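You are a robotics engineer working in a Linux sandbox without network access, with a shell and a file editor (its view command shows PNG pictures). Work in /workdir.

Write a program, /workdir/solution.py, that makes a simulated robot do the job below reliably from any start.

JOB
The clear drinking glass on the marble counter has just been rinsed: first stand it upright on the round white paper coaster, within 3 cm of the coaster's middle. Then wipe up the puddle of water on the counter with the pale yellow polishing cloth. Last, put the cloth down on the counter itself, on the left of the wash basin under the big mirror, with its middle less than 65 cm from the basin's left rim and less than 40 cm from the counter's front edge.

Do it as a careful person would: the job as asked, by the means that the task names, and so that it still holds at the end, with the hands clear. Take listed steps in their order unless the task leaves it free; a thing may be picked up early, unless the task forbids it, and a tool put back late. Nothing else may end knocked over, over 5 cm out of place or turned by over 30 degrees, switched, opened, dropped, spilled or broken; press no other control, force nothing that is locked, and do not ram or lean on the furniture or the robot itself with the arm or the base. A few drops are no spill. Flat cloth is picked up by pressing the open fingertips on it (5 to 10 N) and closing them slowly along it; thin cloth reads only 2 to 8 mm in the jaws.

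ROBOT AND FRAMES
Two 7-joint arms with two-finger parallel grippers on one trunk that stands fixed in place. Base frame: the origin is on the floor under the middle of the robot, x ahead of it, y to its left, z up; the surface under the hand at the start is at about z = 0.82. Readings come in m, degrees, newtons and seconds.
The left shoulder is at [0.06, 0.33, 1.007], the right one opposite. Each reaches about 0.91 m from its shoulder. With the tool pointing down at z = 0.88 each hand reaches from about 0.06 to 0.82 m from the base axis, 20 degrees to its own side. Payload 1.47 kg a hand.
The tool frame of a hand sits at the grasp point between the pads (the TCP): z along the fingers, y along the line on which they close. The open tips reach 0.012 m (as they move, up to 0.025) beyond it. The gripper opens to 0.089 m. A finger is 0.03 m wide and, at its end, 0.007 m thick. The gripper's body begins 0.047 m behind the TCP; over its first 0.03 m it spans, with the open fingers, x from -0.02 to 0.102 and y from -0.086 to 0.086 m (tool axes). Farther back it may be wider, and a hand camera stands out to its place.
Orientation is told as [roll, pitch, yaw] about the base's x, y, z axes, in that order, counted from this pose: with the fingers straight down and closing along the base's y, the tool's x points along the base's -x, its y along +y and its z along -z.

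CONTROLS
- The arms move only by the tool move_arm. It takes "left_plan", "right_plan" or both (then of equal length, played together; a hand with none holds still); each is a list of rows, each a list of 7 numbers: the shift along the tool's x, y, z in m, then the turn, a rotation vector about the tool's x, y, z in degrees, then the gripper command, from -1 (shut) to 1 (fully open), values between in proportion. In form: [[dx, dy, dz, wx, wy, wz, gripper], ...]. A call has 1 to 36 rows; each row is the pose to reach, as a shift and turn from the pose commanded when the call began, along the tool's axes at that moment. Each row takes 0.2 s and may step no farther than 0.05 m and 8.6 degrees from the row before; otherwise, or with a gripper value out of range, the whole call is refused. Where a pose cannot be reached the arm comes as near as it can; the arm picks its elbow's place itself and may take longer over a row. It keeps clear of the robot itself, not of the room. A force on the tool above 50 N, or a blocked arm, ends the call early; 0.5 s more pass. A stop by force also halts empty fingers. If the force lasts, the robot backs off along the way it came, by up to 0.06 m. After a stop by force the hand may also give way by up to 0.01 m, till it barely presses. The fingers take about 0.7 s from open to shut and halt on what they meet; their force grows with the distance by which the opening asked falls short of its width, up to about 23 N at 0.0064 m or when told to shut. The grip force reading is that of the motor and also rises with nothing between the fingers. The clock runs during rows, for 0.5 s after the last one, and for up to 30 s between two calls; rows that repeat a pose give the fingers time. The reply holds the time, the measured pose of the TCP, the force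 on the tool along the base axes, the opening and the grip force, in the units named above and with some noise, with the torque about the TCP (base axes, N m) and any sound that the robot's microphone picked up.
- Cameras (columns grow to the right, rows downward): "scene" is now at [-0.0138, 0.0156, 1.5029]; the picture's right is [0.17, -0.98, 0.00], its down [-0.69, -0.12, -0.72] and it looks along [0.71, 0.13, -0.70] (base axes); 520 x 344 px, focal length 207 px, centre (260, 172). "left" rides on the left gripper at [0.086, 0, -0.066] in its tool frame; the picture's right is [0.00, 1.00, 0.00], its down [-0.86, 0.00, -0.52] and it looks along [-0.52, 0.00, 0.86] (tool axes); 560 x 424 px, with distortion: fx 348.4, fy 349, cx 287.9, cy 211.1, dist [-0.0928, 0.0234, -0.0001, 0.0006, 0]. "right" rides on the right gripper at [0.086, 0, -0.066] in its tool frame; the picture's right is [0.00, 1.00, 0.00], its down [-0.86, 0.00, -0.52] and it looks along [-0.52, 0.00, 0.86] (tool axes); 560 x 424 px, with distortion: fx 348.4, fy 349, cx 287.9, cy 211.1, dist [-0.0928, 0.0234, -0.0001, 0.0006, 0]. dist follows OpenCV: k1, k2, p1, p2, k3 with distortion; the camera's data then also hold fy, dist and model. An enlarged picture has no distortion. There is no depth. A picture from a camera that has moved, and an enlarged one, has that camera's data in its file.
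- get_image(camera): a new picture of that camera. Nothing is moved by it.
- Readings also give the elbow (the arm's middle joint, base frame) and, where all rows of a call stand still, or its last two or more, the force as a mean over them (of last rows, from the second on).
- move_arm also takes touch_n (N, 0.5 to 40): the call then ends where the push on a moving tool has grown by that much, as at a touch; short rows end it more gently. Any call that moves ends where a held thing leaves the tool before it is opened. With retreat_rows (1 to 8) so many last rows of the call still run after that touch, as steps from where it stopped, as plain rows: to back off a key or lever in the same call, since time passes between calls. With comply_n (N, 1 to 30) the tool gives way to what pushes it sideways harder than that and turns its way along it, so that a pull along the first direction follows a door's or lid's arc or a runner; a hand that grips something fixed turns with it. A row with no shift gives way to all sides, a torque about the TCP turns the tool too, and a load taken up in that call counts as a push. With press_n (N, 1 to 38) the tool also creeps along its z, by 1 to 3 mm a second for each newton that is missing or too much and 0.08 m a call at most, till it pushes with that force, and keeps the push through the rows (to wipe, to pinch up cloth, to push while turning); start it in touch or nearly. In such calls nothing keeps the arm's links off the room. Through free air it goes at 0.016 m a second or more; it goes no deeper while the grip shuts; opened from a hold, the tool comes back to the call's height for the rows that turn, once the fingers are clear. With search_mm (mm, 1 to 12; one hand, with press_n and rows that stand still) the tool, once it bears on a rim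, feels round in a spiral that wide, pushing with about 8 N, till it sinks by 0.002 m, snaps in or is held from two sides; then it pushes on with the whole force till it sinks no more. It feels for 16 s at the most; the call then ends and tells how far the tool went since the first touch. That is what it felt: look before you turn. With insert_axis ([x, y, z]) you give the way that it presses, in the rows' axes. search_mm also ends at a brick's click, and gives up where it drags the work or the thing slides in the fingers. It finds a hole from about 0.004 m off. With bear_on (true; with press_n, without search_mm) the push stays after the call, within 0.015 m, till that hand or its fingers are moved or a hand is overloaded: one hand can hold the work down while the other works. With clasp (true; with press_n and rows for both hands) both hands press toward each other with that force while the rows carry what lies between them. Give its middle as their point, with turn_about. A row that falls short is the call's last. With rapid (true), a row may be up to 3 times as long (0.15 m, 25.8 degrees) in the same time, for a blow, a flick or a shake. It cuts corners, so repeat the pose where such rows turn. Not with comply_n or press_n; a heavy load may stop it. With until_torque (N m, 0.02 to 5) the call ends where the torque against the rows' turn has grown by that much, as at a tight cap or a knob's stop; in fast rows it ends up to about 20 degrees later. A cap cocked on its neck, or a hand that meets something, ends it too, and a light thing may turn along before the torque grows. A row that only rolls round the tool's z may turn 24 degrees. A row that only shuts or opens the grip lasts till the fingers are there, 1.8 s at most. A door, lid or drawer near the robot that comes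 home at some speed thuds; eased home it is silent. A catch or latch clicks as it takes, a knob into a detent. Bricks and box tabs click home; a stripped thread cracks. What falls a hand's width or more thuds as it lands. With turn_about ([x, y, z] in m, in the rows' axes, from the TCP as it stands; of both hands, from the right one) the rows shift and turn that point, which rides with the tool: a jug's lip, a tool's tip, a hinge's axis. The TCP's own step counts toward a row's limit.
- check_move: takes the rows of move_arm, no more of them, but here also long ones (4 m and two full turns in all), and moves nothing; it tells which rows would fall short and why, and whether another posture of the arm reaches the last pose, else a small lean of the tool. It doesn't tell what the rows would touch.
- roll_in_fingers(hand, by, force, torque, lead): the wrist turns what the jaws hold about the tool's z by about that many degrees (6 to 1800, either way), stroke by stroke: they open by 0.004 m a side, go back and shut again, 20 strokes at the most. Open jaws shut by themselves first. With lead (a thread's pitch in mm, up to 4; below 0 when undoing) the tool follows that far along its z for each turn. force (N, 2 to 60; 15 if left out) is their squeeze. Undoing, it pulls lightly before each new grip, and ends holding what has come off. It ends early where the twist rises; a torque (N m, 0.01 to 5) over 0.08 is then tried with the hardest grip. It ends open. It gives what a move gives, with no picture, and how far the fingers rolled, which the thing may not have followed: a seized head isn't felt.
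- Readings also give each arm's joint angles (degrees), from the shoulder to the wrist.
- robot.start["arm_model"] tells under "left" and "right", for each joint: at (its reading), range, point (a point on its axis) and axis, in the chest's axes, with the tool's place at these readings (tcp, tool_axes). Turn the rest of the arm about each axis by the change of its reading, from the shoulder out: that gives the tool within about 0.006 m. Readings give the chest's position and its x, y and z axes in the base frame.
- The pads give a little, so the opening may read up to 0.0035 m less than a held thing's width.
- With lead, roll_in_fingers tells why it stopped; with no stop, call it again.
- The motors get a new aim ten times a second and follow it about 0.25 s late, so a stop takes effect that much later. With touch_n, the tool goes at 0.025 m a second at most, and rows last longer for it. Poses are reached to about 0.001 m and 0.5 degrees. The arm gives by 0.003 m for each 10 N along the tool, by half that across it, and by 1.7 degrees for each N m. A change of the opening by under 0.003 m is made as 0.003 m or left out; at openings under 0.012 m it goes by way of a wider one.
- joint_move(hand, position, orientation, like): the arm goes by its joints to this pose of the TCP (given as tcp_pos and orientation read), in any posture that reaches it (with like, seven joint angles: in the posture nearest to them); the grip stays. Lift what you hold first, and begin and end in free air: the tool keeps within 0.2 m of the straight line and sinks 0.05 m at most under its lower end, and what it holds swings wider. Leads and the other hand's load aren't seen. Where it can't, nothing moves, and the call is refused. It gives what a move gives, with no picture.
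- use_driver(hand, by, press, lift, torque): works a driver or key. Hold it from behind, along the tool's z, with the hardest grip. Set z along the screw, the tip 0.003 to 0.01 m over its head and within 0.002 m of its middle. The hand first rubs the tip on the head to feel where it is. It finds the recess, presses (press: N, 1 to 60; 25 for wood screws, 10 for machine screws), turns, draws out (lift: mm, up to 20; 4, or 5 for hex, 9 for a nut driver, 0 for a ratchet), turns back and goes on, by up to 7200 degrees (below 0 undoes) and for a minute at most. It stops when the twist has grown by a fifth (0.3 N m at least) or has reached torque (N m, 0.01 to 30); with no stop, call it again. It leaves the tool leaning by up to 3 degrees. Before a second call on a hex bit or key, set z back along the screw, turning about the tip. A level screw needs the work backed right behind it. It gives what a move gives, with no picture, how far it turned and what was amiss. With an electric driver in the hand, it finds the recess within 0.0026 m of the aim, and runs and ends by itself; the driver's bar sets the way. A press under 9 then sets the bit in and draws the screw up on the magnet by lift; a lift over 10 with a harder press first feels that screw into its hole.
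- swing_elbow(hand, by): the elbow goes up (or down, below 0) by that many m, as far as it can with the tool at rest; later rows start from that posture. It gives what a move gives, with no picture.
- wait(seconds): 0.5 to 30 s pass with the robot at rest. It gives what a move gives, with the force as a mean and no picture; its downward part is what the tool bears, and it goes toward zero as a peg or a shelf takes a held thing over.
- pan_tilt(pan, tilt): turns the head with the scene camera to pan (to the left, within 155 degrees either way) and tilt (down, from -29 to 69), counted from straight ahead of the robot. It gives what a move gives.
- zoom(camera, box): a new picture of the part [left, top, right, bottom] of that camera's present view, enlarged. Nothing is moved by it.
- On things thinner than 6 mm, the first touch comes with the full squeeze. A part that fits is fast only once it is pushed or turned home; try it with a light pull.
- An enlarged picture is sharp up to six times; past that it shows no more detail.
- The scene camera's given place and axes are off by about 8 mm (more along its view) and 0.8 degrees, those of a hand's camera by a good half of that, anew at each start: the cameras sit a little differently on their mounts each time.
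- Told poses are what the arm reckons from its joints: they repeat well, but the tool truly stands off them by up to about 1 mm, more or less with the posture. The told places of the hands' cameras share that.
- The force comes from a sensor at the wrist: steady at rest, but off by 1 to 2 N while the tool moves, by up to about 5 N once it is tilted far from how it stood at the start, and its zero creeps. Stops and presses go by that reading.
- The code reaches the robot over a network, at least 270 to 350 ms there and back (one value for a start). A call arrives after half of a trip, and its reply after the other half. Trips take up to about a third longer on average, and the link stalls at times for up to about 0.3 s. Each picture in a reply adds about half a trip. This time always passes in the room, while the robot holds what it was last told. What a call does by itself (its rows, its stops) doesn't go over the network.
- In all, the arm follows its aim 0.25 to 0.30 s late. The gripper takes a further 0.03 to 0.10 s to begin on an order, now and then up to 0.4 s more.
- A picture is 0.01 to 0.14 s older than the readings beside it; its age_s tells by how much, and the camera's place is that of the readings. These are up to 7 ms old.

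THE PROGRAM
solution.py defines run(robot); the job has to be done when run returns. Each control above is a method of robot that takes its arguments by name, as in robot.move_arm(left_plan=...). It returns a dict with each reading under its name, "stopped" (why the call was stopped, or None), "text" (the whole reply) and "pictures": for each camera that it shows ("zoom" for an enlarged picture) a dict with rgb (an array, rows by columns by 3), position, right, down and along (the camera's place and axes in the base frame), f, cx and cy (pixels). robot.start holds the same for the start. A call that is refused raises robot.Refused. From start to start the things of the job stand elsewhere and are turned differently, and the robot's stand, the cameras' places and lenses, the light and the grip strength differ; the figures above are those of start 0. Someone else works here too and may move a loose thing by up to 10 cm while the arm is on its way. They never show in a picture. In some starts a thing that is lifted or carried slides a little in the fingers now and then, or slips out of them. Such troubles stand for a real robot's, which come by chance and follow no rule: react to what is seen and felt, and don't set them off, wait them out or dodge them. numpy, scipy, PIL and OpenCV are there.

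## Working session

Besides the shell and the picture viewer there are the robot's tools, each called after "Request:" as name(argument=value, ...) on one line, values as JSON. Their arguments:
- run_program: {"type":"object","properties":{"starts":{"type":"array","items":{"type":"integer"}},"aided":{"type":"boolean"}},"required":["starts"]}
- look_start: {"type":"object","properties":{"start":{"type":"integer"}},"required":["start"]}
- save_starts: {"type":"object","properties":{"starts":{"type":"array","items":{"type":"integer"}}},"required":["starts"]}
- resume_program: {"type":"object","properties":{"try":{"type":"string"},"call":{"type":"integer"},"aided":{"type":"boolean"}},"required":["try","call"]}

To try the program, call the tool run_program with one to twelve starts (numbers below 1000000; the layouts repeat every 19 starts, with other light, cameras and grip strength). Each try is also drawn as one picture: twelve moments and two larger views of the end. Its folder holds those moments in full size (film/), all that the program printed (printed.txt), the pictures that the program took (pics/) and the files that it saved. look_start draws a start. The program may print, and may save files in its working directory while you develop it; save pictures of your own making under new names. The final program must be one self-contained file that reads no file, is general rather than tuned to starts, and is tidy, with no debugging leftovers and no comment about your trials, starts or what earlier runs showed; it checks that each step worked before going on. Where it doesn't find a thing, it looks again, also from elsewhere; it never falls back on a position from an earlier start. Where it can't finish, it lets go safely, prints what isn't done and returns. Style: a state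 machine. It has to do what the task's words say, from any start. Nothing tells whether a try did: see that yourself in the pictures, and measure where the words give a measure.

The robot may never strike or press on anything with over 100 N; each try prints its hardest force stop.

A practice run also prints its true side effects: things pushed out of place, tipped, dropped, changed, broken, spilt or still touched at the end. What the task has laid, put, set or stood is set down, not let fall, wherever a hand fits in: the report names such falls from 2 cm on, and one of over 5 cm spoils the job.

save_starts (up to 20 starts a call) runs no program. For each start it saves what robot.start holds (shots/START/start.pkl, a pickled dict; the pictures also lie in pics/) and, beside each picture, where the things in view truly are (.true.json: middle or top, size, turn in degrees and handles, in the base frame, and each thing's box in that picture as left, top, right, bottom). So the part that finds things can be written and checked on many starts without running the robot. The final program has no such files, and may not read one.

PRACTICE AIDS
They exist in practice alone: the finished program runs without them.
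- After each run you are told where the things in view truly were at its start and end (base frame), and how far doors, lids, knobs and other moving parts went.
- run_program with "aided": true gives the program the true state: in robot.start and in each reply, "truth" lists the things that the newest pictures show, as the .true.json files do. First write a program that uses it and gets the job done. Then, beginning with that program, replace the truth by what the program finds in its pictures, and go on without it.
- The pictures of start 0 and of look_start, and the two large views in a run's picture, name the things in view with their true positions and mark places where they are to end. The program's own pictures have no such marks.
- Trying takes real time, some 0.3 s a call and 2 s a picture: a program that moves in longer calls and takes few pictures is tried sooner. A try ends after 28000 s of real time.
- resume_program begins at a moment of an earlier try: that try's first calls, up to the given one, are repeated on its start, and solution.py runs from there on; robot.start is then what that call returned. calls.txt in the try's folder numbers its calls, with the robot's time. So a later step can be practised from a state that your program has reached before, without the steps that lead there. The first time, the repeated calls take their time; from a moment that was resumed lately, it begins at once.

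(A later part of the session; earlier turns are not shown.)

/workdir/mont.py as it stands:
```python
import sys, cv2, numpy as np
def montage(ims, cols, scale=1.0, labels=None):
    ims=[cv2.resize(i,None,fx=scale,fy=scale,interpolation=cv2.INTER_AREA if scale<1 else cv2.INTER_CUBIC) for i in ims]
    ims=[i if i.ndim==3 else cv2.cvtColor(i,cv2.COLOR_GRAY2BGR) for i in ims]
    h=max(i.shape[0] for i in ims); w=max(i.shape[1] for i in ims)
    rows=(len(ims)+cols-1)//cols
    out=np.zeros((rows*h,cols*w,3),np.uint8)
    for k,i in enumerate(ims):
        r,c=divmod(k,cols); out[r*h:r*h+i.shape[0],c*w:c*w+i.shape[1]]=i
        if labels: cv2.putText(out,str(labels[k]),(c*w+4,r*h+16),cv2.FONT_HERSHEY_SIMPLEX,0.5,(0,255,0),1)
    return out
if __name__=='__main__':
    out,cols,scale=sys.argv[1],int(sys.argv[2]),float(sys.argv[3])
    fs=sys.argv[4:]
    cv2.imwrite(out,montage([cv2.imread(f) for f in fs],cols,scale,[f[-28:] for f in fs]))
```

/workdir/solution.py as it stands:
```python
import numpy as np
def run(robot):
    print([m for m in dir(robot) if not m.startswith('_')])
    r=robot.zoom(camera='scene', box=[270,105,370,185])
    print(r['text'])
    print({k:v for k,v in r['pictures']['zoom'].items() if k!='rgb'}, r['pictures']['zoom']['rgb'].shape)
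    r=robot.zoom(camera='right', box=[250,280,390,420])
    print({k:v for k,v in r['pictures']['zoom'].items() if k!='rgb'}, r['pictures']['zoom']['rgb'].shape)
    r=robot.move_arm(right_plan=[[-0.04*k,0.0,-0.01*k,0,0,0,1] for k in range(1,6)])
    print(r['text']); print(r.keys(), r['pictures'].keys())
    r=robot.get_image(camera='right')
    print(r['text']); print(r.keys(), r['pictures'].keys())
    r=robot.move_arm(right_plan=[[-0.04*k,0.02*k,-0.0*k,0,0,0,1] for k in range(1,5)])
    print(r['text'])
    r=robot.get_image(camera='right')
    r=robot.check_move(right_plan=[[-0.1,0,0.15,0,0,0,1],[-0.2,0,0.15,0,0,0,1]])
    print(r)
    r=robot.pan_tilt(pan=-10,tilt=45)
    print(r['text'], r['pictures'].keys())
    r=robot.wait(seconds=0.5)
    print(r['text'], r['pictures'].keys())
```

Request:
run_program(starts=[0])

```text
start 0: the program ran to its end; ended at 10 s after 9 calls; force stops 0; side effects: none; picture: runs/002_start0/film.png
truly, at the start (base frame, m): drinking glass middle [0.649, -0.193, 0.864], turned -151.0 degrees; right coaster top [0.589, 0.187, 0.82], turned -131.0 degrees; polishing cloth middle [0.821, -0.108, 0.919], its own corners [[0.912, -0.001, 0.921], [0.914, -0.216, 0.921], [0.909, -0.221, 0.918], [0.949, 0.021, 0.918]], 54% lying open; wash counter top [0.51, 0.03, 0.82], turned -90.0 degrees; paper coaster middle [0.589, 0.187, 0.82], turned -151.0 degrees; top supply drawer middle [0.514, 0.09, 0.643], slid to 0.0 (shut 0.0, open 0.36)
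truly, at the end (base frame, m): drinking glass middle [0.649, -0.193, 0.864], turned -151.0 degrees; right coaster top [0.589, 0.187, 0.82], turned -131.0 degrees; polishing cloth middle [0.821, -0.108, 0.919], its own corners [[0.912, -0.001, 0.921], [0.914, -0.216, 0.921], [0.909, -0.221, 0.918], [0.949, 0.021, 0.918]], 54% lying open; wash counter top [0.51, 0.03, 0.82], turned -90.0 degrees; paper coaster middle [0.589, 0.187, 0.82], turned -151.0 degrees; bamboo box drawer middle [0.802, -0.096, 0.853], slid to 0.0 (shut 0.0, open 0.15); bamboo box middle [0.839, -0.096, 0.868], turned -90.0 degrees; guest soap middle [0.834, -0.405, 0.835], turned -60.0 degrees; soap dish middle [0.825, -0.407, 0.826], turned -108.0 degrees; mirror light button middle [0.965, 0.099, 1.13], slid to -0.0 (shut 0.0, open 0.004); paper tissue middle [0.989, -0.017, 0.899], its own corners [[0.968, 0.061, 0.897], [0.968, -0.094, 0.897], [0.966, -0.094, 0.898], [0.966, 0.061, 0.898]], 26% lying open; top supply drawer middle [0.514, 0.09, 0.643], slid to 0.0 (shut 0.0, open 0.36); bamboo tissue holder middle [0.989, -0.017, 0.875], turned -90.0 degrees
truly, parts that move: top supply drawer slides from 0 (shut) to 360 (open) mm: 0 at the start, 0 to 0 on the way, 0 at the end; bamboo box drawer slides from 0 (shut) to 150 (open) mm: 0 at the start, 0 to 0 on the way, 0 at the end; mirror light button slides from 0 (shut) to 4 (open) mm: -0 at the start, -0 to -0 on the way, -0 at the end
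t_torque: [-0.03, -0.07, 0.0]
right_opening: 0.0889
right_grip_force: 0.0
right_joint angles: [173.9, -55.0, -99.3, 30.9, -63.2, 114.6, -152.1]
right_elbow: [0.3092, -0.3048, 1.168]
right hand out of reach, approached as far as the arm can: row 2 (row 2: joint 1 at its end (1 is at the shoulder); short by 0.013 m and 0.0 degrees)
right joints allow a turn about the tool's z of: [330.0, -20.0]
chest position: [0.0001, 0.0001, 1.0069]
chest axes: [[1.0, 0.0, 0.0], [0.0, 1.0, 0.0], [0.0, 0.0, 1.0]]
head pan, tilt: [10.1, 44.2]
{'stopped': None, 'text': 'right hand would fall short: row 1, 2 (row 1: joint 1 at its end (1 is at the shoulder); short by 0.124 m and 0.0 degrees; no clear posture reaches the last pose from here)', 'right hand would fall short': 'row 1, 2 (row 1: joint 1 at its end (1 is at the shoulder); short by 0.124 m and 0.0 degrees; no clear posture reaches the last pose from here)', 'pictures': {}}
time: 8.5
left_tcp_pos: [0.4285, 0.1758, 1.055]
left_orientation: [0.0, 0.0, 0.0]
left_ft_force: [-0.1, 0.0, 0.0]
left_wrist_torque: [0.0, -0.02, 0.0]
left_opening: 0.0889
left_grip_force: 0.0
left_joint angles: [81.7, -25.5, -48.1, 117.8, -19.0, 80.4, -140.2]
left_elbow: [0.0851, 0.4289, 1.2869]
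right_tcp_pos: [0.6711, -0.191, 1.0996]
right_orientation: [0.3, -0.5, 0.0]
right_ft_force: [-0.1, -0.1, 0.0]
right_wrist_torque: [0.01, -0.01, 0.0]
right_opening: 0.0889
right_grip_force: 0.0
right_joint angles: [173.8, -54.9, -99.3, 31.0, -63.1, 114.6, -152.1]
right_elbow: [0.3091, -0.3048, 1.169]
chest position: [-0.0, 0.0001, 1.0069]
chest axes: [[1.0, 0.0, 0.0], [0.0, 1.0, 0.0], [0.0, 0.0, 1.0]]
head pan, tilt: [-10.1, 44.9] dict_keys([])
time: 9.9
left_tcp_pos: [0.4285, 0.1758, 1.055]
left_orientation: [0.0, 0.0, 0.0]
left_ft_force: [-0.2, -0.1, -0.1]
left_mean force: [-0.01, 0.01, -0.07]
left_wrist_torque: [0.01, -0.03, 0.0]
left_opening: 0.0889
left_grip_force: 0.1
left_joint angles: [81.7, -25.5, -48.1, 117.8, -19.0, 80.4, -140.2]
left_elbow: [0.0851, 0.4289, 1.2869]
right_tcp_pos: [0.6711, -0.191, 1.0996]
right_orientation: [0.3, -0.5, 0.0]
right_ft_force: [-0.1, -0.2, -0.1]
right_mean force: [-0.03, -0.11, -0.03]
right_wrist_torque: [0.03, -0.02, 0.0]
right_opening: 0.0889
right_grip_force: 0.1
right_joint angles: [173.8, -54.9, -99.3, 31.0, -63.1, 114.6, -152.1]
right_elbow: [0.3091, -0.3048, 1.169]
chest position: [-0.0, 0.0001, 1.0069]
chest axes: [[1.0, 0.0, 0.0], [0.0, 1.0, 0.0], [0.0, 0.0, 1.0]]
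head pan, tilt: [-10.1, 44.9] dict_keys([])
```

```bash
cd /workdir; ls -R runs | head -60; cat runs/002_start0/printed.txt | head -90; cat runs/002_start0/calls.txt
```

```text
runs:
002_start0

runs/002_start0:
calls.txt
film
film.png
pics
printed.txt
solution.py

runs/002_start0/film:
00_0s.png
01_0s.png
02_0s.png
03_6s.png
04_6s.png
05_6s.png
06_6s.png
07_6s.png
08_6s.png
09_10s.png
10_10s.png
11_10s.png

runs/002_start0/pics:
000_left.json
000_left.png
000_right.json
000_right.png
000_scene.json
000_scene.png
001_zoom.json
001_zoom.png
002_zoom.json
002_zoom.png
004_right.json
004_right.png
007_right.json
007_right.png
['Refused', 'start']
4.30 times; it has an f, cx and cy of its own
{'position': array([-0.0138,  0.0156,  1.5029]), 'right': array([ 0.1746, -0.9846,  0.    ]), 'down': array([-0.6859, -0.1217, -0.7174]), 'along': array([ 0.7064,  0.1253, -0.6966]), 'f': 889.0, 'cx': 2.0, 'cy': 288.1, 'age_s': 0.114} (344, 520, 3)
{'position': array([ 0.317 , -0.2257,  1.1166]), 'right': array([ 1.e-03,  1.e+00, -6.e-04]), 'down': array([ 8.552e-01, -5.000e-04,  5.183e-01]), 'along': array([ 0.5183, -0.0011, -0.8552]), 'f': 989.6, 'cx': 185.0, 'cy': -196.4, 'age_s': 0.119} (420, 560, 3)
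time: 3.8
left_tcp_pos: [0.4285, 0.1756, 1.055]
left_orientation: [0.0, 0.0, 0.0]
left_ft_force: [0.0, -0.2, 0.1]
left_wrist_torque: [0.03, 0.0, 0.0]
left_opening: 0.0889
left_grip_force: 0.0
left_joint angles: [81.7, -25.5, -48.1, 117.8, -19.0, 80.4, -140.2]
left_elbow: [0.0851, 0.4289, 1.2869]
right_tcp_pos: [0.6031, -0.2258, 1.1014]
right_orientation: [0.0, -0.1, 0.0]
right_ft_force: [0.0, -0.1, -0.1]
right_wrist_torque: [0.01, 0.0, 0.0]
right_opening: 0.0889
right_grip_force: 0.0
right_joint angles: [144.1, -30.7, -110.2, 72.6, -28.8, 95.0, -151.8]
right_elbow: [0.2229, -0.387, 1.25]
right joints allow a turn about the tool's z of: [340.0, -30.0]
chest position: [-0.0, 0.0001, 1.0069]
chest axes: [[1.0, 0.0, 0.0], [0.0, 1.0, 0.0], [0.0, 0.0, 1.0]]
head pan, tilt: [10.1, 44.2]
dict_keys(['stopped', 'text', 'time', 'left_tcp_pos', 'left_orientation', 'left_ft_force', 'left_wrist_torque', 'left_opening', 'left_grip_force', 'left_joint angles', 'left_elbow', 'right_tcp_pos', 'right_orientation', 'right_ft_force', 'right_wrist_torque', 'right_opening', 'right_grip_force', 'right_joint angles', 'right_elbow', "right joints allow a turn about the tool's z of", 'chest position', 'chest axes', 'head pan, tilt', 'pictures']) dict_keys([])
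taken
dict_keys(['stopped', 'text', 'taken', 'pictures']) dict_keys(['right'])
time: 6.1
left_tcp_pos: [0.4286, 0.1758, 1.0549]
left_orientation: [0.0, 0.0, 0.0]
left_ft_force: [0.0, 0.1, -0.1]
left_wrist_torque: [-0.02, -0.01, 0.0]
left_opening: 0.0889
left_grip_force: 0.0
left_joint angles: [81.7, -25.5, -48.1, 117.8, -19.0, 80.4, -140.2]
left_elbow: [0.0851, 0.4289, 1.2869]
right_tcp_pos: [0.6714, -0.191, 1.099]
right_orientation: [0.3, -0.4, 0.0]
right_ft_force: [-0.4, 0.3, -0.1]
right_wrist_torque: [-0.03, -0.07, 0.0]
right_opening: 0.0889
right_grip_force: 0.0
right_joint angles: [173.9, -55.0, -99.3, 30.9, -63.2, 114.6, -152.1]
right_elbow: [0.3092, -0.3048, 1.168]
right hand out of reach, approached as far as the arm can: row 2 (row 2: joint 1 at its end (1 is at the shoulder); short by 0.013 m and 0.0 degrees)
right joints allow a turn about the tool's z of: [330.0, -20.0]
chest position: [0.0001, 0.0001, 1.0069]
chest axes: [[1.0, 0.0, 0.0], [0.0, 1.0, 0.0], [0.0, 0.0, 1.0]]
head pan, tilt: [10.1, 44.2]
{'stopped': None, 'text': 'right hand would fall short: row 1, 2 (row 1: joint 1 at its end (1 is at the shoulder); short by 0.124 m and 0.0 degrees; no clear posture reaches the last pose from here)', 'right hand would fall short': 'row 1, 2 (row 1: joint 1 at its end (1 is at the shoulder); short by 0.124 m and 0.0 degrees; no clear posture reaches the last pose from here)', 'pictures': {}}
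time: 8.5
left_tcp_pos: [0.4285, 0.1758, 1.055]
left_orientation: [0.0, 0.0, 0.0]
left_ft_force: [-0.1, 0.0, 0.0]
left_wrist_torque: [0.0, -0.02, 0.0]
left_opening: 0.0889
left_grip_force: 0.0
left_joint angles: [81.7, -25.5, -48.1, 117.8, -19.0, 80.4, -140.2]
left_elbow: [0.0851, 0.4289, 1.2869]
right_tcp_pos: [0.6711, -0.191, 1.0996]
right_orientation: [0.3, -0.5, 0.0]
right_ft_force: [-0.1, -0.1, 0.0]
right_wrist_torque: [0.01, -0.01, 0.0]
right_opening: 0.0889
right_grip_force: 0.0
right_joint angles: [173.8, -54.9, -99.3, 31.0, -63.1, 114.6, -152.1]
right_elbow: [0.3091, -0.3048, 1.169]
chest position: [-0.0, 0.0001, 1.0069]
chest axes: [[1.0, 0.0, 0.0], [0.0, 1.0, 0.0], [0.0, 0.0, 1.0]]
head pan, tilt: [-10.1, 44.9] dict_keys([])
time: 9.9
left_tcp_pos: [0.4285, 0.1758, 1.055]
left_orientation: [0.0, 0.0, 0.0]
left_ft_force: [-0.2, -0.1, -0.1]
left_mean force: [-0.01, 0.01, -0.07]
left_wrist_torque: [0.01, -0.03, 0.0]
left_opening: 0.0889
left_grip_force: 0.1
left_joint angles: [81.7, -25.5, -48.1, 117.8, -19.0, 80.4, -140.2]
left_elbow: [0.0851, 0.4289, 1.2869]
right_tcp_pos: [0.6711, -0.191, 1.0996]
right_orientation: [0.3, -0.5, 0.0]
right_ft_force: [-0.1, -0.2, -0.1]
right_mean force: [-0.03, -0.11, -0.03]
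right_wrist_torque: [0.03, -0.02, 0.0]
right_opening: 0.0889
right_grip_force: 0.1
right_joint angles: [173.8, -54.9, -99.3, 31.0, -63.1, 114.6, -152.1]
right_elbow: [0.3091, -0.3048, 1.169]
1 0.2 s zoom
2 0.7 s zoom
3 3.8 s move_arm
4 4.1 s get_image
5 6.1 s move_arm
6 6.5 s get_image
7 6.9 s check_move
8 8.5 s pan_tilt
9 9.9 s wait
```

View /workdir/runs/002_start0/film.png

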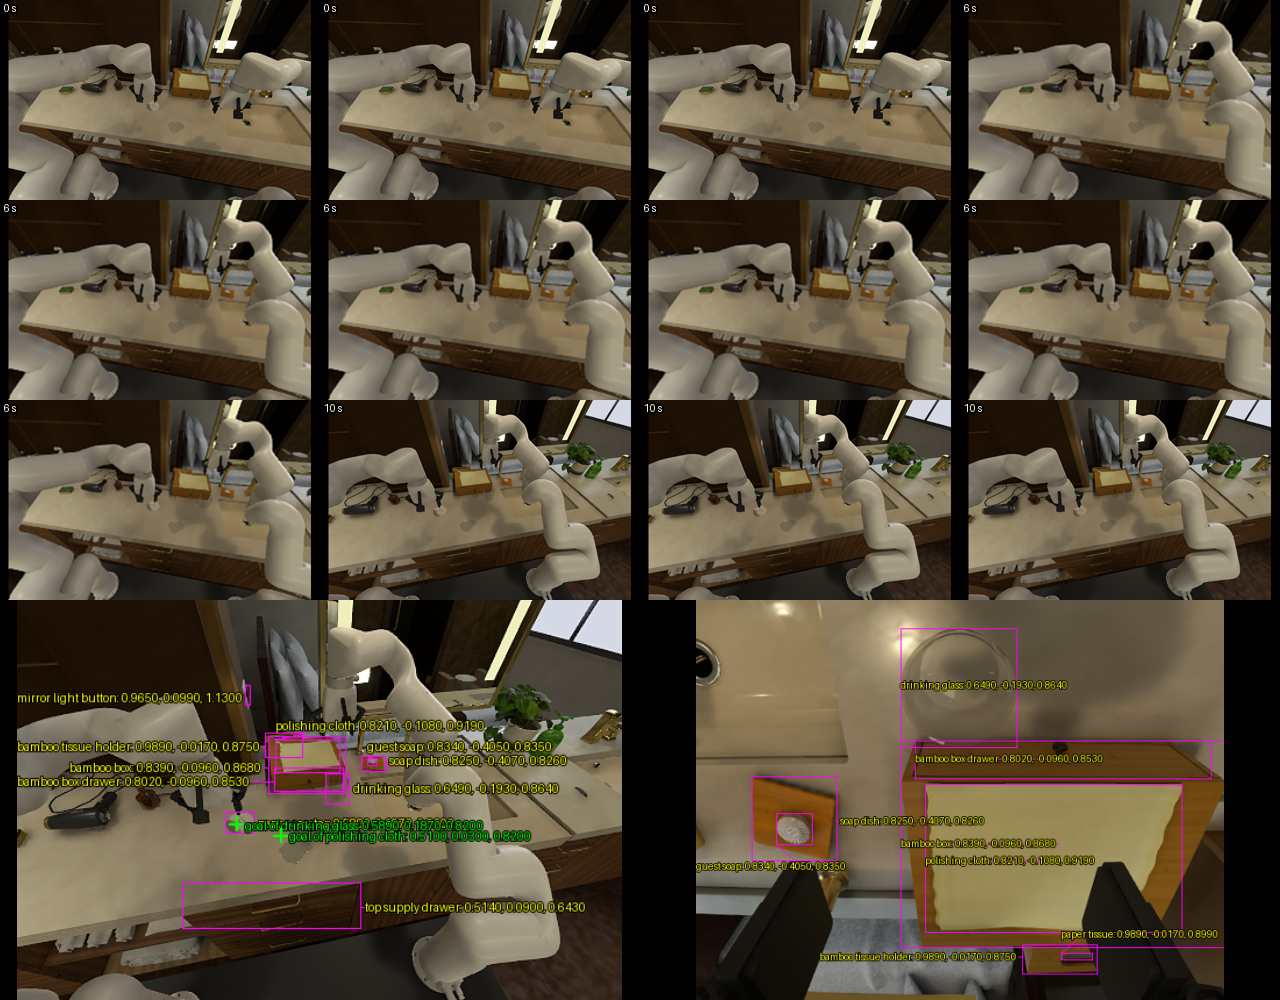

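```bash
cd /workdir; python3 mont.py tmp/m1.png 2 1.4 runs/002_start0/pics/00{1_zoom,2_zoom,4_right,7_right}.png
```

```text
(no output)
```

View /workdir/tmp/m1.png

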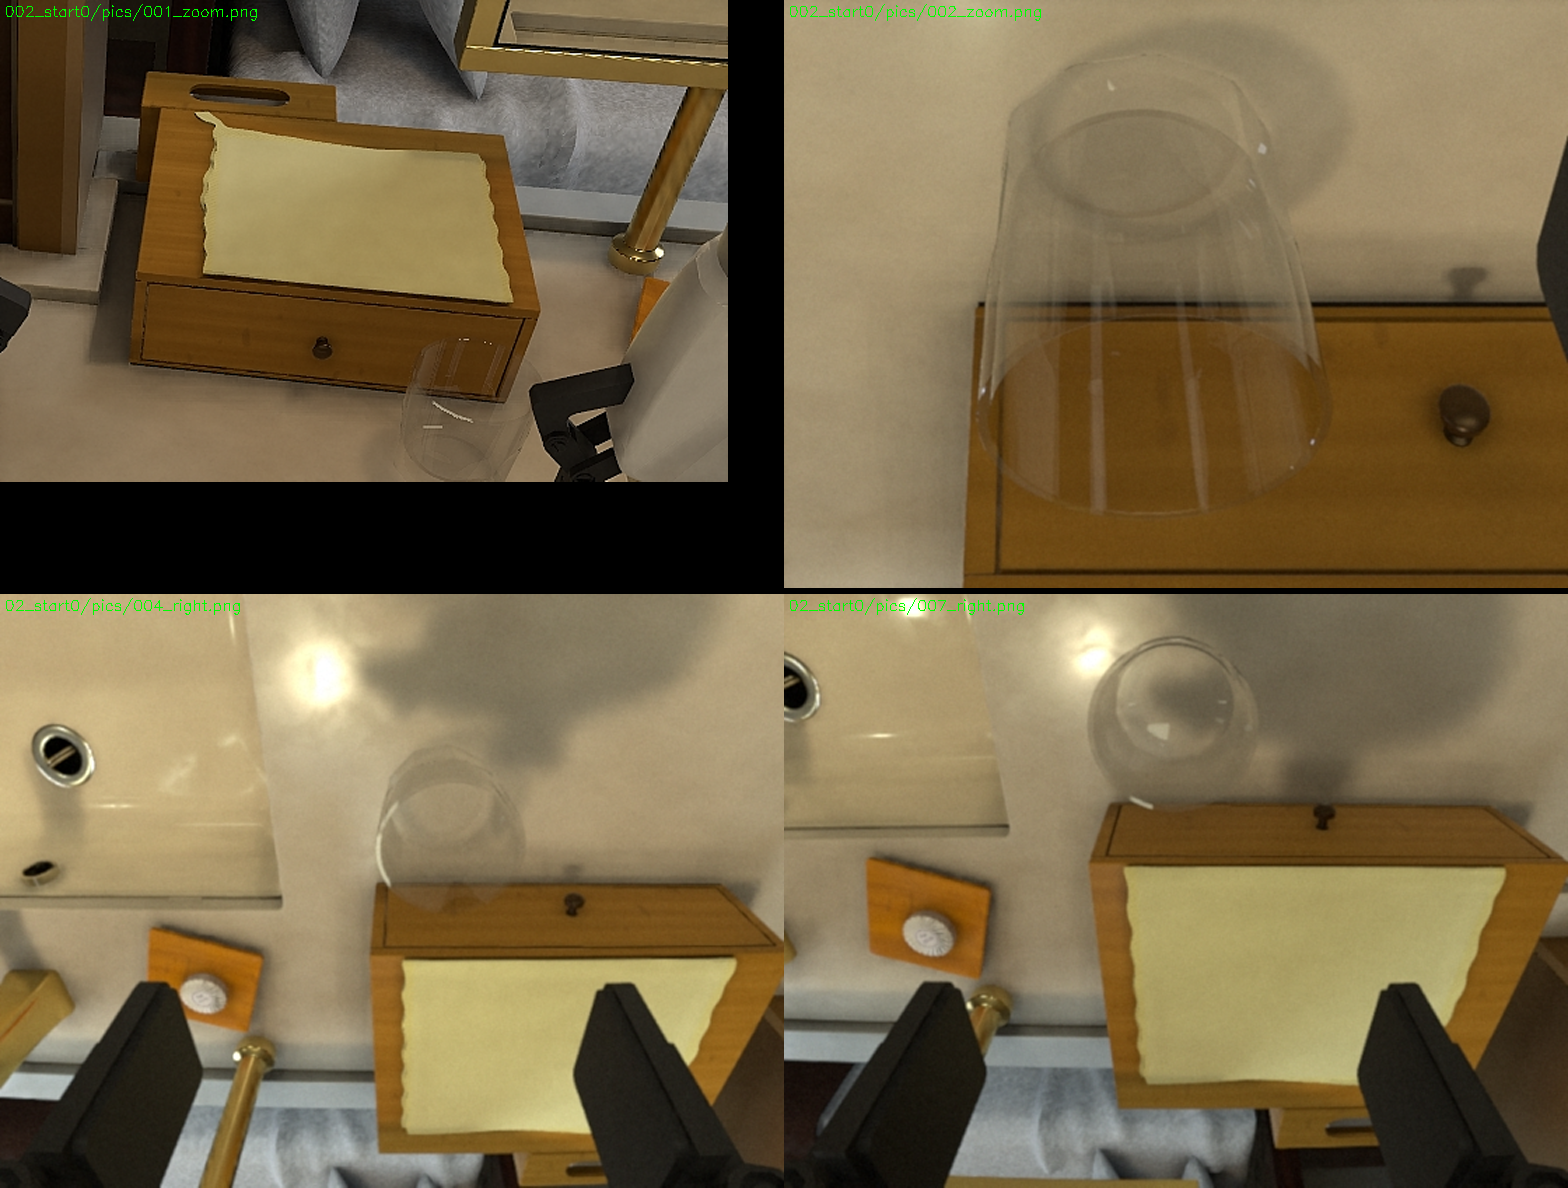

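```bash
cd /workdir; cat > kin.py <<'E'
import numpy as np, pickle
from scipy.spatial.transform import Rotation as Rot
from scipy.optimize import least_squares
R0=np.diag([-1.,1.,-1.])
def ori(roll=0,pitch=0,yaw=0): return Rot.from_euler('xyz',[roll,pitch,yaw],degrees=True).as_matrix()@R0
class Model:
    def __init__(s,start,hand):
        m=start['arm_model'][hand]
        s.at=np.array(m['at']); s.rng=np.array(m['range']); s.pt=np.array(m['point'])+start['chest position']; s.ax=np.array(m['axis']); s.ax/=np.linalg.norm(s.ax,axis=1)[:,None]
        s.tcp=np.array(m['tcp'])+start['chest position']; s.R=np.array(m['tool_axes']).T
    def fk(s,q,allp=False):
        R=np.eye(3); t=np.zeros(3); pts=[]
        for i in range(7):
            pts.append(R@s.pt[i]+t)
            Ri=Rot.from_rotvec(s.ax[i]*np.radians(q[i]-s.at[i])).as_matrix()
            t=t+R@(s.pt[i]-Ri@s.pt[i]); R=R@Ri
        if allp: return R@s.tcp+t,R@s.R,pts
        return R@s.tcp+t,R@s.R
    def ik(s,p,R,q0=None):
        q0=s.at if q0 is None else q0
        def f(q):
            a,B=s.fk(q); return np.r_[(a-p)*100,Rot.from_matrix(B@R.T).as_rotvec()*20,(q-q0)*1e-4]
        r=least_squares(f,np.clip(q0,s.rng[:,0]+1,s.rng[:,1]-1),bounds=(s.rng[:,0],s.rng[:,1]))
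        return r.x,np.linalg.norm(r.fun[:3])/100,np.degrees(np.linalg.norm(r.fun[3:6])/20)
if __name__=='__main__':
    d=pickle.load(open('shots/0/start.pkl','rb'))
    m=Model(d,'right')
    print(m.fk([173.9, -55.0, -99.3, 30.9, -63.2, 114.6, -152.1],True))
    for h in ['left','right']:
        m=Model(d,h)
        p,R,pts=m.fk(np.zeros(7),True); print(h,np.round(p,3),np.round(R,2)); print(np.round(pts,3))
    m=Model(d,'right')
    for z in [0.83,0.89,0.93,1.0,1.1]:
      out=[]
      for pitch in [0,10,20,30,40]:
        q=m.at; best=0
        for r in np.arange(0.55,0.95,0.01):
            yaw=20
            p=np.array([0.06+r*np.cos(np.radians(yaw)),-0.33+r*np.sin(np.radians(yaw)),z])
            q,e,a=m.ik(p,ori(0,-pitch,yaw),q)
            if e>0.001 or a>0.3: break
            best=r
        out.append(round(best,2))
      print(z,out)
    for i in range(19):
        d=pickle.load(open(f'shots/{i}/start.pkl','rb')); print(i,d['left_joint angles'],d['right_joint angles'], d['right_orientation'])
E
python3 kin.py
```

```text
(array([ 0.67145545, -0.19047687,  1.09882887]), array([[-9.99970085e-01, -4.87503394e-04,  7.76789245e-03],
       [-4.54394039e-04,  9.99991488e-01,  4.21909575e-03],
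       [-7.76938789e-03,  4.21508609e-03, -9.99961299e-01]]), [array([ 0.06  , -0.3299,  1.0069]), array([ 0.06  , -0.3299,  1.0069]), array([ 0.29860912, -0.35542951,  1.17495482]), array([ 0.30904689, -0.30442877,  1.16803115]), array([ 0.60236557, -0.2271759 ,  1.34494028]), array([ 0.60236557, -0.2271759 ,  1.34494028]), array([ 0.67026673, -0.19111378,  1.24862287])])
left [-0.041  0.33   1.889] [[-1. -0. -0.]
 [ 0. -1. -0.]
 [-0. -0.  1.]]
[[ 0.06   0.33   1.007]
 [ 0.06   0.33   1.007]
 [ 0.06   0.33   1.3  ]
 [ 0.112  0.33   1.3  ]
 [ 0.035  0.33   1.642]
 [ 0.035  0.33   1.642]
 [-0.041  0.33   1.739]]
right [-0.041 -0.33   1.889] [[-1. -0. -0.]
 [ 0. -1.  0.]
 [-0.  0.  1.]]
[[ 0.06  -0.33   1.007]
 [ 0.06  -0.33   1.007]
 [ 0.06  -0.33   1.3  ]
 [ 0.113 -0.33   1.3  ]
 [ 0.035 -0.33   1.642]
 [ 0.035 -0.33   1.642]
 [-0.041 -0.33   1.739]]
0.83 [np.float64(0.7), np.float64(0.74), np.float64(0.78), np.float64(0.83), np.float64(0.86)]
0.89 [np.float64(0.69), np.float64(0.74), np.float64(0.78), np.float64(0.81), np.float64(0.86)]
0.93 [np.float64(0.68), np.float64(0.73), np.float64(0.77), np.float64(0.83), np.float64(0.86)]
1.0 [np.float64(0.66), np.float64(0.71), np.float64(0.75), np.float64(0.8), np.float64(0.83)]
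1.1 [np.float64(0.63), np.float64(0.67), np.float64(0.72), np.float64(0.76), np.float64(0.8)]
0 [81.7, -25.5, -48.1, 117.8, -19.0, 80.4, -140.2] [77.3, -37.1, -45.1, 124.7, -25.5, 84.0, -138.5] [0.0, 0.0, 0.0]
1 [78.9, -31.6, -44.4, 116.8, -21.7, 86.7, -140.0] [72.4, -17.6, -40.6, 113.0, -11.4, 80.7, -145.0] [0.1, 0.0, 0.0]
2 [61.9, -26.9, -22.8, 112.2, -10.1, 92.8, -139.2] [-47.9, -15.5, 9.3, 116.7, 2.5, 78.6, 140.5] [0.0, 0.0, 0.0]
3 [46.6, -22.6, -11.4, 112.2, -4.3, 90.0, -144.0] [-18.2, 8.6, -23.8, 86.9, 3.5, 85.2, 138.0] [0.0, 0.0, -0.1]
4 [38.7, -16.7, -2.5, 117.6, -0.7, 79.0, -143.5] [93.7, -42.8, -54.6, 115.0, -33.6, 92.7, -133.9] [0.0, 0.0, 0.0]
5 [82.3, -18.5, -48.6, 113.9, -14.1, 79.0, -142.1] [65.0, -37.0, -24.7, 114.7, -14.9, 99.3, -137.7] [0.0, -0.1, 0.0]
6 [80.8, -27.3, -46.9, 117.0, -19.7, 82.9, -140.2] [78.4, -35.1, -43.9, 118.2, -23.6, 88.7, -139.2] [0.0, -0.1, 0.0]
7 [42.4, -23.2, -8.4, 115.7, -3.4, 87.3, -145.4] [80.9, -30.2, -45.7, 115.1, -21.1, 87.2, -139.6] [0.0, 0.0, 0.0]
8 [46.9, -20.0, -10.6, 117.0, -3.7, 82.8, -142.6] [58.5, -21.2, -19.7, 109.9, -7.0, 90.1, -139.9] [0.0, 0.0, 0.0]
9 [60.8, -27.7, -22.5, 116.0, -10.2, 89.9, -139.3] [-34.2, -13.1, -9.4, 100.5, -2.2, 92.4, 136.5] [0.0, 0.1, 0.0]
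10 [38.8, -14.6, -2.7, 101.3, -0.7, 93.3, -143.8] [78.9, -34.2, -45.5, 121.3, -23.8, 84.6, -138.8] [-0.1, -0.1, 0.0]
11 [62.4, -28.2, -23.7, 117.7, -10.9, 88.5, -138.5] [58.2, -21.7, -19.7, 114.1, -7.3, 86.6, -139.8] [-0.2, 0.1, 0.1]
12 [60.2, -26.7, -21.5, 112.6, -9.7, 92.4, -139.8] [72.8, -21.0, -41.5, 116.2, -13.9, 80.2, -144.3] [0.0, 0.1, 0.0]
13 [69.5, -30.8, -29.0, 120.5, -14.3, 87.2, -135.1] [43.5, -13.5, -5.1, 109.1, -1.1, 84.3, -141.3] [0.0, 0.0, 0.0]
14 [64.7, -28.8, -24.5, 109.5, -11.6, 97.0, -138.5] [82.7, -28.1, -48.3, 117.8, -20.8, 82.3, -139.0] [0.0, 0.0, -0.1]
15 [60.1, -27.6, -21.7, 112.3, -9.9, 93.5, -140.0] [-22.4, 7.8, -20.2, 97.9, 2.8, 74.9, 136.9] [0.0, 0.0, 0.0]
16 [53.9, -21.9, -16.5, 111.3, -6.1, 89.8, -141.4] [65.5, -32.0, -25.2, 113.1, -13.1, 96.2, -137.7] [0.0, 0.0, 0.0]
17 [62.4, -28.9, -24.0, 119.2, -11.3, 87.7, -138.3] [57.8, -26.0, -20.3, 117.5, -8.7, 87.1, -140.2] [0.1, 0.0, 0.0]
18 [40.0, -18.8, -4.6, 113.8, -1.6, 84.9, -144.3] [66.1, -33.9, -25.4, 112.6, -14.0, 98.3, -137.4] [0.1, -0.1, 0.0]
```

```bash
cd /workdir; cat > lib0.py <<'E'
import numpy as np, cv2
from scipy.spatial.transform import Rotation as Rot
FLIP=np.diag([1.,-1.,-1.]); R0=np.diag([-1.,1.,-1.])
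def axes(h,t,r=0): return Rot.from_euler('ZYX',[h,-t,r],degrees=True).as_matrix()@FLIP
SH={'left':np.array([0.06,0.33]),'right':np.array([0.06,-0.33])}
class Bot:
    def __init__(s,robot):
        s.robot=robot; s.r=dict(robot.start); s.grip={'left':1.0,'right':1.0}; s.truth={}; s.note(robot.start)
    def note(s,r):
        s.r.update(r)
        for t in r.get('truth',[]) or []:
            s.truth[t['name']]=t
        return r
    def pos(s,h): return np.array(s.r[h+'_tcp_pos'])
    def R(s,h): return Rot.from_euler('xyz',s.r[h+'_orientation'],degrees=True).as_matrix()@R0
    def ang(s,h):
        a=Rot.from_matrix(s.R(h)@FLIP).as_euler('ZYX',degrees=True); return np.array([a[0],-a[1],a[2]])
    def rows(s,h,pos,ang,grip,speed,turn,n=None,a0=None):
        p0,Rc=s.pos(h),s.R(h); a0=s.ang(h) if a0 is None else a0
        pos=p0 if pos is None else np.array(pos,float); ang=a0 if ang is None else np.array(ang,float)
        need=max(np.linalg.norm(pos-p0)/(speed*0.2),np.abs(ang-a0).sum()/(turn*0.2),1)
        if n is None: return int(np.ceil(need))
        out=[]; g0=s.grip[h]; grip=g0 if grip is None else grip
        for k in range(1,n+1):
            u=k/n
            out.append([*(Rc.T@((pos-p0)*u)),*Rot.from_matrix(Rc.T@axes(*(a0+(ang-a0)*u))).as_rotvec(degrees=True),g0+(grip-g0)*u])
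        return [[float(v) for v in r] for r in out]
    def move(s,h,pos=None,ang=None,grip=None,speed=0.2,turn=40,n=None,hold=0,**kw):
        n=max(n or 1,s.rows(h,pos,ang,grip,speed,turn))
        if n+hold>36:
            p0,a0=s.pos(h),s.ang(h)
            s.move(h,None if pos is None else (p0+pos)/2,None if ang is None else (a0+ang)/2,None,speed,turn,**kw)
            return s.move(h,pos,ang,grip,speed,turn,None,hold,**kw)
        rows=s.rows(h,pos,ang,grip,speed,turn,n); rows+=[rows[-1]]*hold
        r=s.note(s.robot.move_arm(**{h+'_plan':rows},**kw))
        if grip is not None: s.grip[h]=grip
        s.show(h,r)
        return r
    def show(s,h,r):
        extra=[l for l in r['text'].split('\n') if not (l.startswith(('left_','right_','chest','head','time')) or 'joints allow' in l)]
        print(r['time'],h,s.pos(h),np.round(s.ang(h),1),'F',r[h+'_ft_force'],r.get(h+'_mean force'),'T',r[h+'_wrist_torque'],'op',r[h+'_opening'],r[h+'_grip_force'],'q',r[h+'_joint angles'],r['stopped'],extra)
    def park(s):
        plans={}
        for h,sg in (('left',1),('right',-1)):
            a0=s.ang(h); q7=s.r[h+'_joint angles'][6]
            way=-np.sign(q7)*sg
            goal=np.array([sg*30.,0,0]); a0[0]=goal[0]-way*((way*(goal[0]-a0[0]))%360)
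            plans[h+'_plan']=s.rows(h,[0.36,sg*0.56,1.12],goal,1,0.2,40,28,a0)
        r=s.note(s.robot.move_arm(**plans)); s.show('left',r); s.show('right',r)
    def pic(s,c): return s.note(s.robot.get_image(camera=c))['pictures'][c]
    def zoom(s,c,box): return s.note(s.robot.zoom(camera=c,box=[int(v) for v in box]))['pictures']['zoom']
def az(h,p):
    d=np.array(p[:2])-SH[h]; return np.degrees(np.arctan2(d[1],d[0]))
def unit(a): return np.array([np.cos(np.radians(a)),np.sin(np.radians(a)),0])
def view(b,h,p,height,tilt=31):
    a=az(h,p); R=axes(a,tilt)
    along=R@[-0.52,0,0.854]
    cam=np.array(p)-along*height/abs(along[2])
    b.move(h,cam-R@[0.086,0,-0.066],[a,tilt,0])
    return b.pic(h)
E
cat > exp.py <<'E'
def run(robot):
    b=Bot(robot); print(robot.start.get('truth'))
    b.park()
    b.note(robot.pan_tilt(pan=0,tilt=52)); b.pic('scene')
    g=np.array(b.truth['drinking glass']['centre']); c=np.array(b.truth['paper coaster']['centre'])
    h='right'
    view(b,h,[g[0],g[1],0.82],0.30)
    view(b,h,[g[0],g[1],0.82],0.25,10)
    a=az(h,g); tilt=20
    side=unit(a+90)
    p=np.array([g[0],g[1],0.885])+side*0.040
    b.move(h,p+[0,0,0.08],[a,tilt,0],grip=0.0)
    b.pic(h)
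    b.move(h,p,speed=0.08,touch_n=5)
    b.pic(h)
    b.move(h,grip=-1,n=8,hold=3)
    b.pic(h)
    b.move(h,p+[0,0,0.04],speed=0.05,hold=3)
    b.pic(h); b.pic('scene'); print(b.truth['drinking glass'])
    a2=az(h,c); p2=np.array([c[0],c[1],0.885])+unit(a2+90)*0.04
    b.move(h,p2+[0,0,0.04],[a2,tilt,0],speed=0.1,hold=3)
    b.pic(h); b.pic('scene'); print(b.truth['drinking glass'])
    b.move(h,p2-[0,0,0.01],speed=0.05,touch_n=3)
    b.pic(h); print(b.truth['drinking glass'])
    b.move(h,grip=-0.3,n=6,hold=2)
    b.move(h,p2+[0,0,0.08],speed=0.08)
    b.pic(h); b.pic('scene'); print(b.truth['drinking glass'])
E
cat lib0.py exp.py > solution.py
```

```text
(no output)
```

Request:
run_program(starts=[9], aided=true)

```text
start 9: the program ran to its end; ended at 48 s after 25 calls; force stops 0; side effects: none; picture: runs/003_start9/film.png
truly, at the start (base frame, m): drinking glass middle [0.656, -0.221, 0.864], turned -85.0 degrees; right coaster top [0.454, 0.167, 0.82], turned -7.0 degrees; polishing cloth middle [0.871, -0.108, 0.919], its own corners [[0.962, -0.001, 0.921], [0.964, -0.215, 0.921], [0.959, -0.22, 0.918], [0.999, 0.022, 0.918]], 54% lying open; wash counter top [0.56, 0.03, 0.82], turned -90.0 degrees; paper coaster middle [0.454, 0.167, 0.82], turned -28.0 degrees
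truly, at the end (base frame, m): drinking glass middle [0.453, 0.169, 0.864], turned -43.0 degrees; right coaster top [0.454, 0.167, 0.82], turned -7.0 degrees; polishing cloth middle [0.871, -0.108, 0.919], its own corners [[0.962, -0.001, 0.921], [0.964, -0.215, 0.921], [0.959, -0.22, 0.918], [0.999, 0.022, 0.918]], 54% lying open; wash counter top [0.56, 0.03, 0.82], turned -90.0 degrees; paper coaster middle [0.454, 0.167, 0.82], turned -28.0 degrees; top supply drawer middle [0.564, 0.09, 0.643], slid to 0.0 (shut 0.0, open 0.36)
truly, parts that move: bamboo box drawer slides from 0 (shut) to 150 (open) mm: 0 at the start, 0 to 0 on the way, 0 at the end; top supply drawer slides from 0 (shut) to 360 (open) mm: 0 at the start, 0 to 0 on the way, 0 at the end
23.0, 0.6, 28.2, -0.7] None []
14.4 right [ 0.6802 -0.2166  0.9891] [10.5 10.1 -0.2] F [-0.3, -0.3, -0.6] None T [0.04, -0.06, 0.02] op 0.0887 0.2 q [8.2, 23.1, 2.8, 85.7, -1.4, 61.1, 0.7] None []
17.1 right [ 0.6486 -0.1805  0.9649] [10.3 19.9  0.3] F [0.1, -0.2, -0.4] None T [0.04, -0.01, 0.02] op 0.0447 0.1 q [11.2, 13.2, 3.6, 107.6, -3.1, 39.3, 6.3] None []
21.9 right [ 0.6491 -0.1824  0.8851] [10.3 19.8  0.3] F [0.1, -0.1, -0.2] None T [0.01, -0.01, 0.01] op 0.0447 0.0 q [11.3, 19.6, 3.1, 112.9, -4.3, 27.8, 7.2] None []
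27.1 right [ 0.6491 -0.1822  0.8861] [10.2 19.9 -0.7] F [0.0, -1.3, 1.4] [-0.15, -0.56, 0.4] T [-0.27, -0.06, -0.01] op 0.0088 19.5 q [12.4, 19.5, 2.2, 112.8, -5.9, 28.0, 9.0] None []
30.1 right [ 0.649  -0.182   0.9239] [10.  19.9  0.1] F [0.0, 0.0, -3.3] [-0.02, -0.22, -3.24] T [0.11, 0.01, 0.0] op 0.0085 19.2 q [11.5, 16.1, 3.1, 110.7, -4.1, 33.4, 7.3] None []
{'name': 'drinking glass', 'centre': [0.657, -0.22, 0.902], 'size': [0.089, 0.087, 0.088], 'yaw': -84.0, 'tilt': 1, 'foot_top_z': [0.856, 0.947]}
37.2 right [0.4223 0.1911 0.9243] [51.6 20.2  0.1] F [-0.1, -0.2, -3.4] [-0.13, -0.02, -3.32] T [0.1, 0.05, -0.01] op 0.0085 19.4 q [37.3, 22.1, 20.2, 103.7, -14.6, 36.0, 13.6] None []
{'name': 'drinking glass', 'centre': [0.453, 0.169, 0.902], 'size': [0.089, 0.087, 0.088], 'yaw': -42.0, 'tilt': 1, 'foot_top_z': [0.857, 0.947]}
41.1 right [0.4229 0.1911 0.8875] [51.6 20.1 -0.1] F [-0.2, -0.3, -2.5] None T [0.05, 0.07, -0.01] op 0.0085 19.5 q [38.3, 25.2, 18.7, 105.5, -17.0, 31.3, 15.5] stopped in row 5 (right hand): the force on the tool changed by as much as was asked; the commanded pose now lies on the row's line, as far along as the tool got ["stopped in row 5 (right hand): the force on the tool changed by as much as was asked; the commanded pose now lies on the row's line, as far along as the tool got"]
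{'name': 'drinking glass', 'centre': [0.454, 0.168, 0.865], 'size': [0.089, 0.087, 0.088], 'yaw': -42.0, 'tilt': 1, 'foot_top_z': [0.82, 0.91]}
44.8 right [0.4226 0.1925 0.8874] [51.6 19.9 -0.2] F [0.1, -0.1, -0.2] [0.03, -0.17, -0.74] T [0.03, -0.01, 0.0] op 0.0307 0.0 q [38.6, 25.4, 18.6, 105.2, -17.2, 31.6, 15.7] None []
46.7 right [0.4232 0.1907 0.9652] [51.7 20.  -0.3] F [0.1, -0.1, -0.3] None T [0.04, 0.0, -0.01] op 0.0307 0.0 q [36.8, 19.5, 21.2, 100.2, -12.8, 42.1, 12.1] None []
{'name': 'drinking glass', 'centre': [0.453, 0.169, 0.864], 'size': [0.089, 0.087, 0.088], 'yaw': -43.0, 'tilt': 0, 'foot_top_z': [0.82, 0.908]}
```

```bash
cd /workdir; d=$(ls -d runs/*|tail -1); cat $d/printed.txt; python3 mont.py tmp/m1.png 4 0.8 $(ls $d/pics/*.png | tail -n +4)
```

```text
[{'name': 'drinking glass', 'centre': [0.656, -0.221, 0.864], 'size': [0.089, 0.087, 0.088], 'yaw': -85.0, 'tilt': 0, 'foot_top_z': [0.82, 0.908]}, {'name': 'right coaster', 'top': [0.454, 0.167, 0.82], 'size': [0.096, 0.096], 'yaw': -7.0}, {'name': 'polishing cloth', 'centre': [0.871, -0.108, 0.919], 'corners': [[0.959, -0.22, 0.918], [0.999, 0.022, 0.918], [0.772, 0.002, 0.921], [0.772, -0.221, 0.921]], 'top_z': 0.924, 'own_corners': [[0.962, -0.001, 0.921], [0.964, -0.215, 0.921], [0.959, -0.22, 0.918], [0.999, 0.022, 0.918]], 'lies_open': 0.54}, {'name': 'wash counter', 'top': [0.56, 0.03, 0.82], 'size': [0.66, 0.38], 'yaw': -90.0}, {'name': 'paper coaster', 'centre': [0.454, 0.167, 0.82], 'size': [0.1, 0.1, 0.0], 'yaw': -28.0, 'tilt': 0, 'foot_top_z': [0.82, 0.82]}]
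6.4 left [0.3602 0.5603 1.1204] [29.9 -0.  -0.1] F [0.2, 0.0, 0.1] None T [0.01, 0.02, 0.0] op 0.0887 0.0 q [-4.2, -21.0, -26.1, 110.1, -9.0, 88.9, 1.2] None []
6.4 right [ 0.3598 -0.5598  1.12  ] [-29.9  -0.    0. ] F [-0.2, -0.1, 0.2] None T [0.02, -0.05, 0.01] op 0.0887 0.0 q [-12.8, -19.9, -19.5, 110.4, -6.6, 88.4, -1.2] None []
12.2 right [ 0.6186 -0.2289  1.0199] [10.5 31.   0.1] F [0.2, -0.2, -0.6] None T [0.03, -0.04, 0.03] op 0.0887 0.1 q [7.6, -2.1, 2.6, 123.0, 0.6, 28.2, -0.7] None []
14.4 right [ 0.6802 -0.2166  0.9891] [10.5 10.1 -0.2] F [-0.3, -0.3, -0.6] None T [0.04, -0.06, 0.02] op 0.0887 0.2 q [8.2, 23.1, 2.8, 85.7, -1.4, 61.1, 0.7] None []
17.1 right [ 0.6486 -0.1805  0.9649] [10.3 19.9  0.3] F [0.1, -0.2, -0.4] None T [0.04, -0.01, 0.02] op 0.0447 0.1 q [11.2, 13.2, 3.6, 107.6, -3.1, 39.3, 6.3] None []
21.9 right [ 0.6491 -0.1824  0.8851] [10.3 19.8  0.3] F [0.1, -0.1, -0.2] None T [0.01, -0.01, 0.01] op 0.0447 0.0 q [11.3, 19.6, 3.1, 112.9, -4.3, 27.8, 7.2] None []
27.1 right [ 0.6491 -0.1822  0.8861] [10.2 19.9 -0.7] F [0.0, -1.3, 1.4] [-0.15, -0.56, 0.4] T [-0.27, -0.06, -0.01] op 0.0088 19.5 q [12.4, 19.5, 2.2, 112.8, -5.9, 28.0, 9.0] None []
30.1 right [ 0.649  -0.182   0.9239] [10.  19.9  0.1] F [0.0, 0.0, -3.3] [-0.02, -0.22, -3.24] T [0.11, 0.01, 0.0] op 0.0085 19.2 q [11.5, 16.1, 3.1, 110.7, -4.1, 33.4, 7.3] None []
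{'name': 'drinking glass', 'centre': [0.657, -0.22, 0.902], 'size': [0.089, 0.087, 0.088], 'yaw': -84.0, 'tilt': 1, 'foot_top_z': [0.856, 0.947]}
37.2 right [0.4223 0.1911 0.9243] [51.6 20.2  0.1] F [-0.1, -0.2, -3.4] [-0.13, -0.02, -3.32] T [0.1, 0.05, -0.01] op 0.0085 19.4 q [37.3, 22.1, 20.2, 103.7, -14.6, 36.0, 13.6] None []
{'name': 'drinking glass', 'centre': [0.453, 0.169, 0.902], 'size': [0.089, 0.087, 0.088], 'yaw': -42.0, 'tilt': 1, 'foot_top_z': [0.857, 0.947]}
41.1 right [0.4229 0.1911 0.8875] [51.6 20.1 -0.1] F [-0.2, -0.3, -2.5] None T [0.05, 0.07, -0.01] op 0.0085 19.5 q [38.3, 25.2, 18.7, 105.5, -17.0, 31.3, 15.5] stopped in row 5 (right hand): the force on the tool changed by as much as was asked; the commanded pose now lies on the row's line, as far along as the tool got ["stopped in row 5 (right hand): the force on the tool changed by as much as was asked; the commanded pose now lies on the row's line, as far along as the tool got"]
{'name': 'drinking glass', 'centre': [0.454, 0.168, 0.865], 'size': [0.089, 0.087, 0.088], 'yaw': -42.0, 'tilt': 1, 'foot_top_z': [0.82, 0.91]}
44.8 right [0.4226 0.1925 0.8874] [51.6 19.9 -0.2] F [0.1, -0.1, -0.2] [0.03, -0.17, -0.74] T [0.03, -0.01, 0.0] op 0.0307 0.0 q [38.6, 25.4, 18.6, 105.2, -17.2, 31.6, 15.7] None []
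46.7 right [0.4232 0.1907 0.9652] [51.7 20.  -0.3] F [0.1, -0.1, -0.3] None T [0.04, 0.0, -0.01] op 0.0307 0.0 q [36.8, 19.5, 21.2, 100.2, -12.8, 42.1, 12.1] None []
{'name': 'drinking glass', 'centre': [0.453, 0.169, 0.864], 'size': [0.089, 0.087, 0.088], 'yaw': -43.0, 'tilt': 0, 'foot_top_z': [0.82, 0.908]}
```

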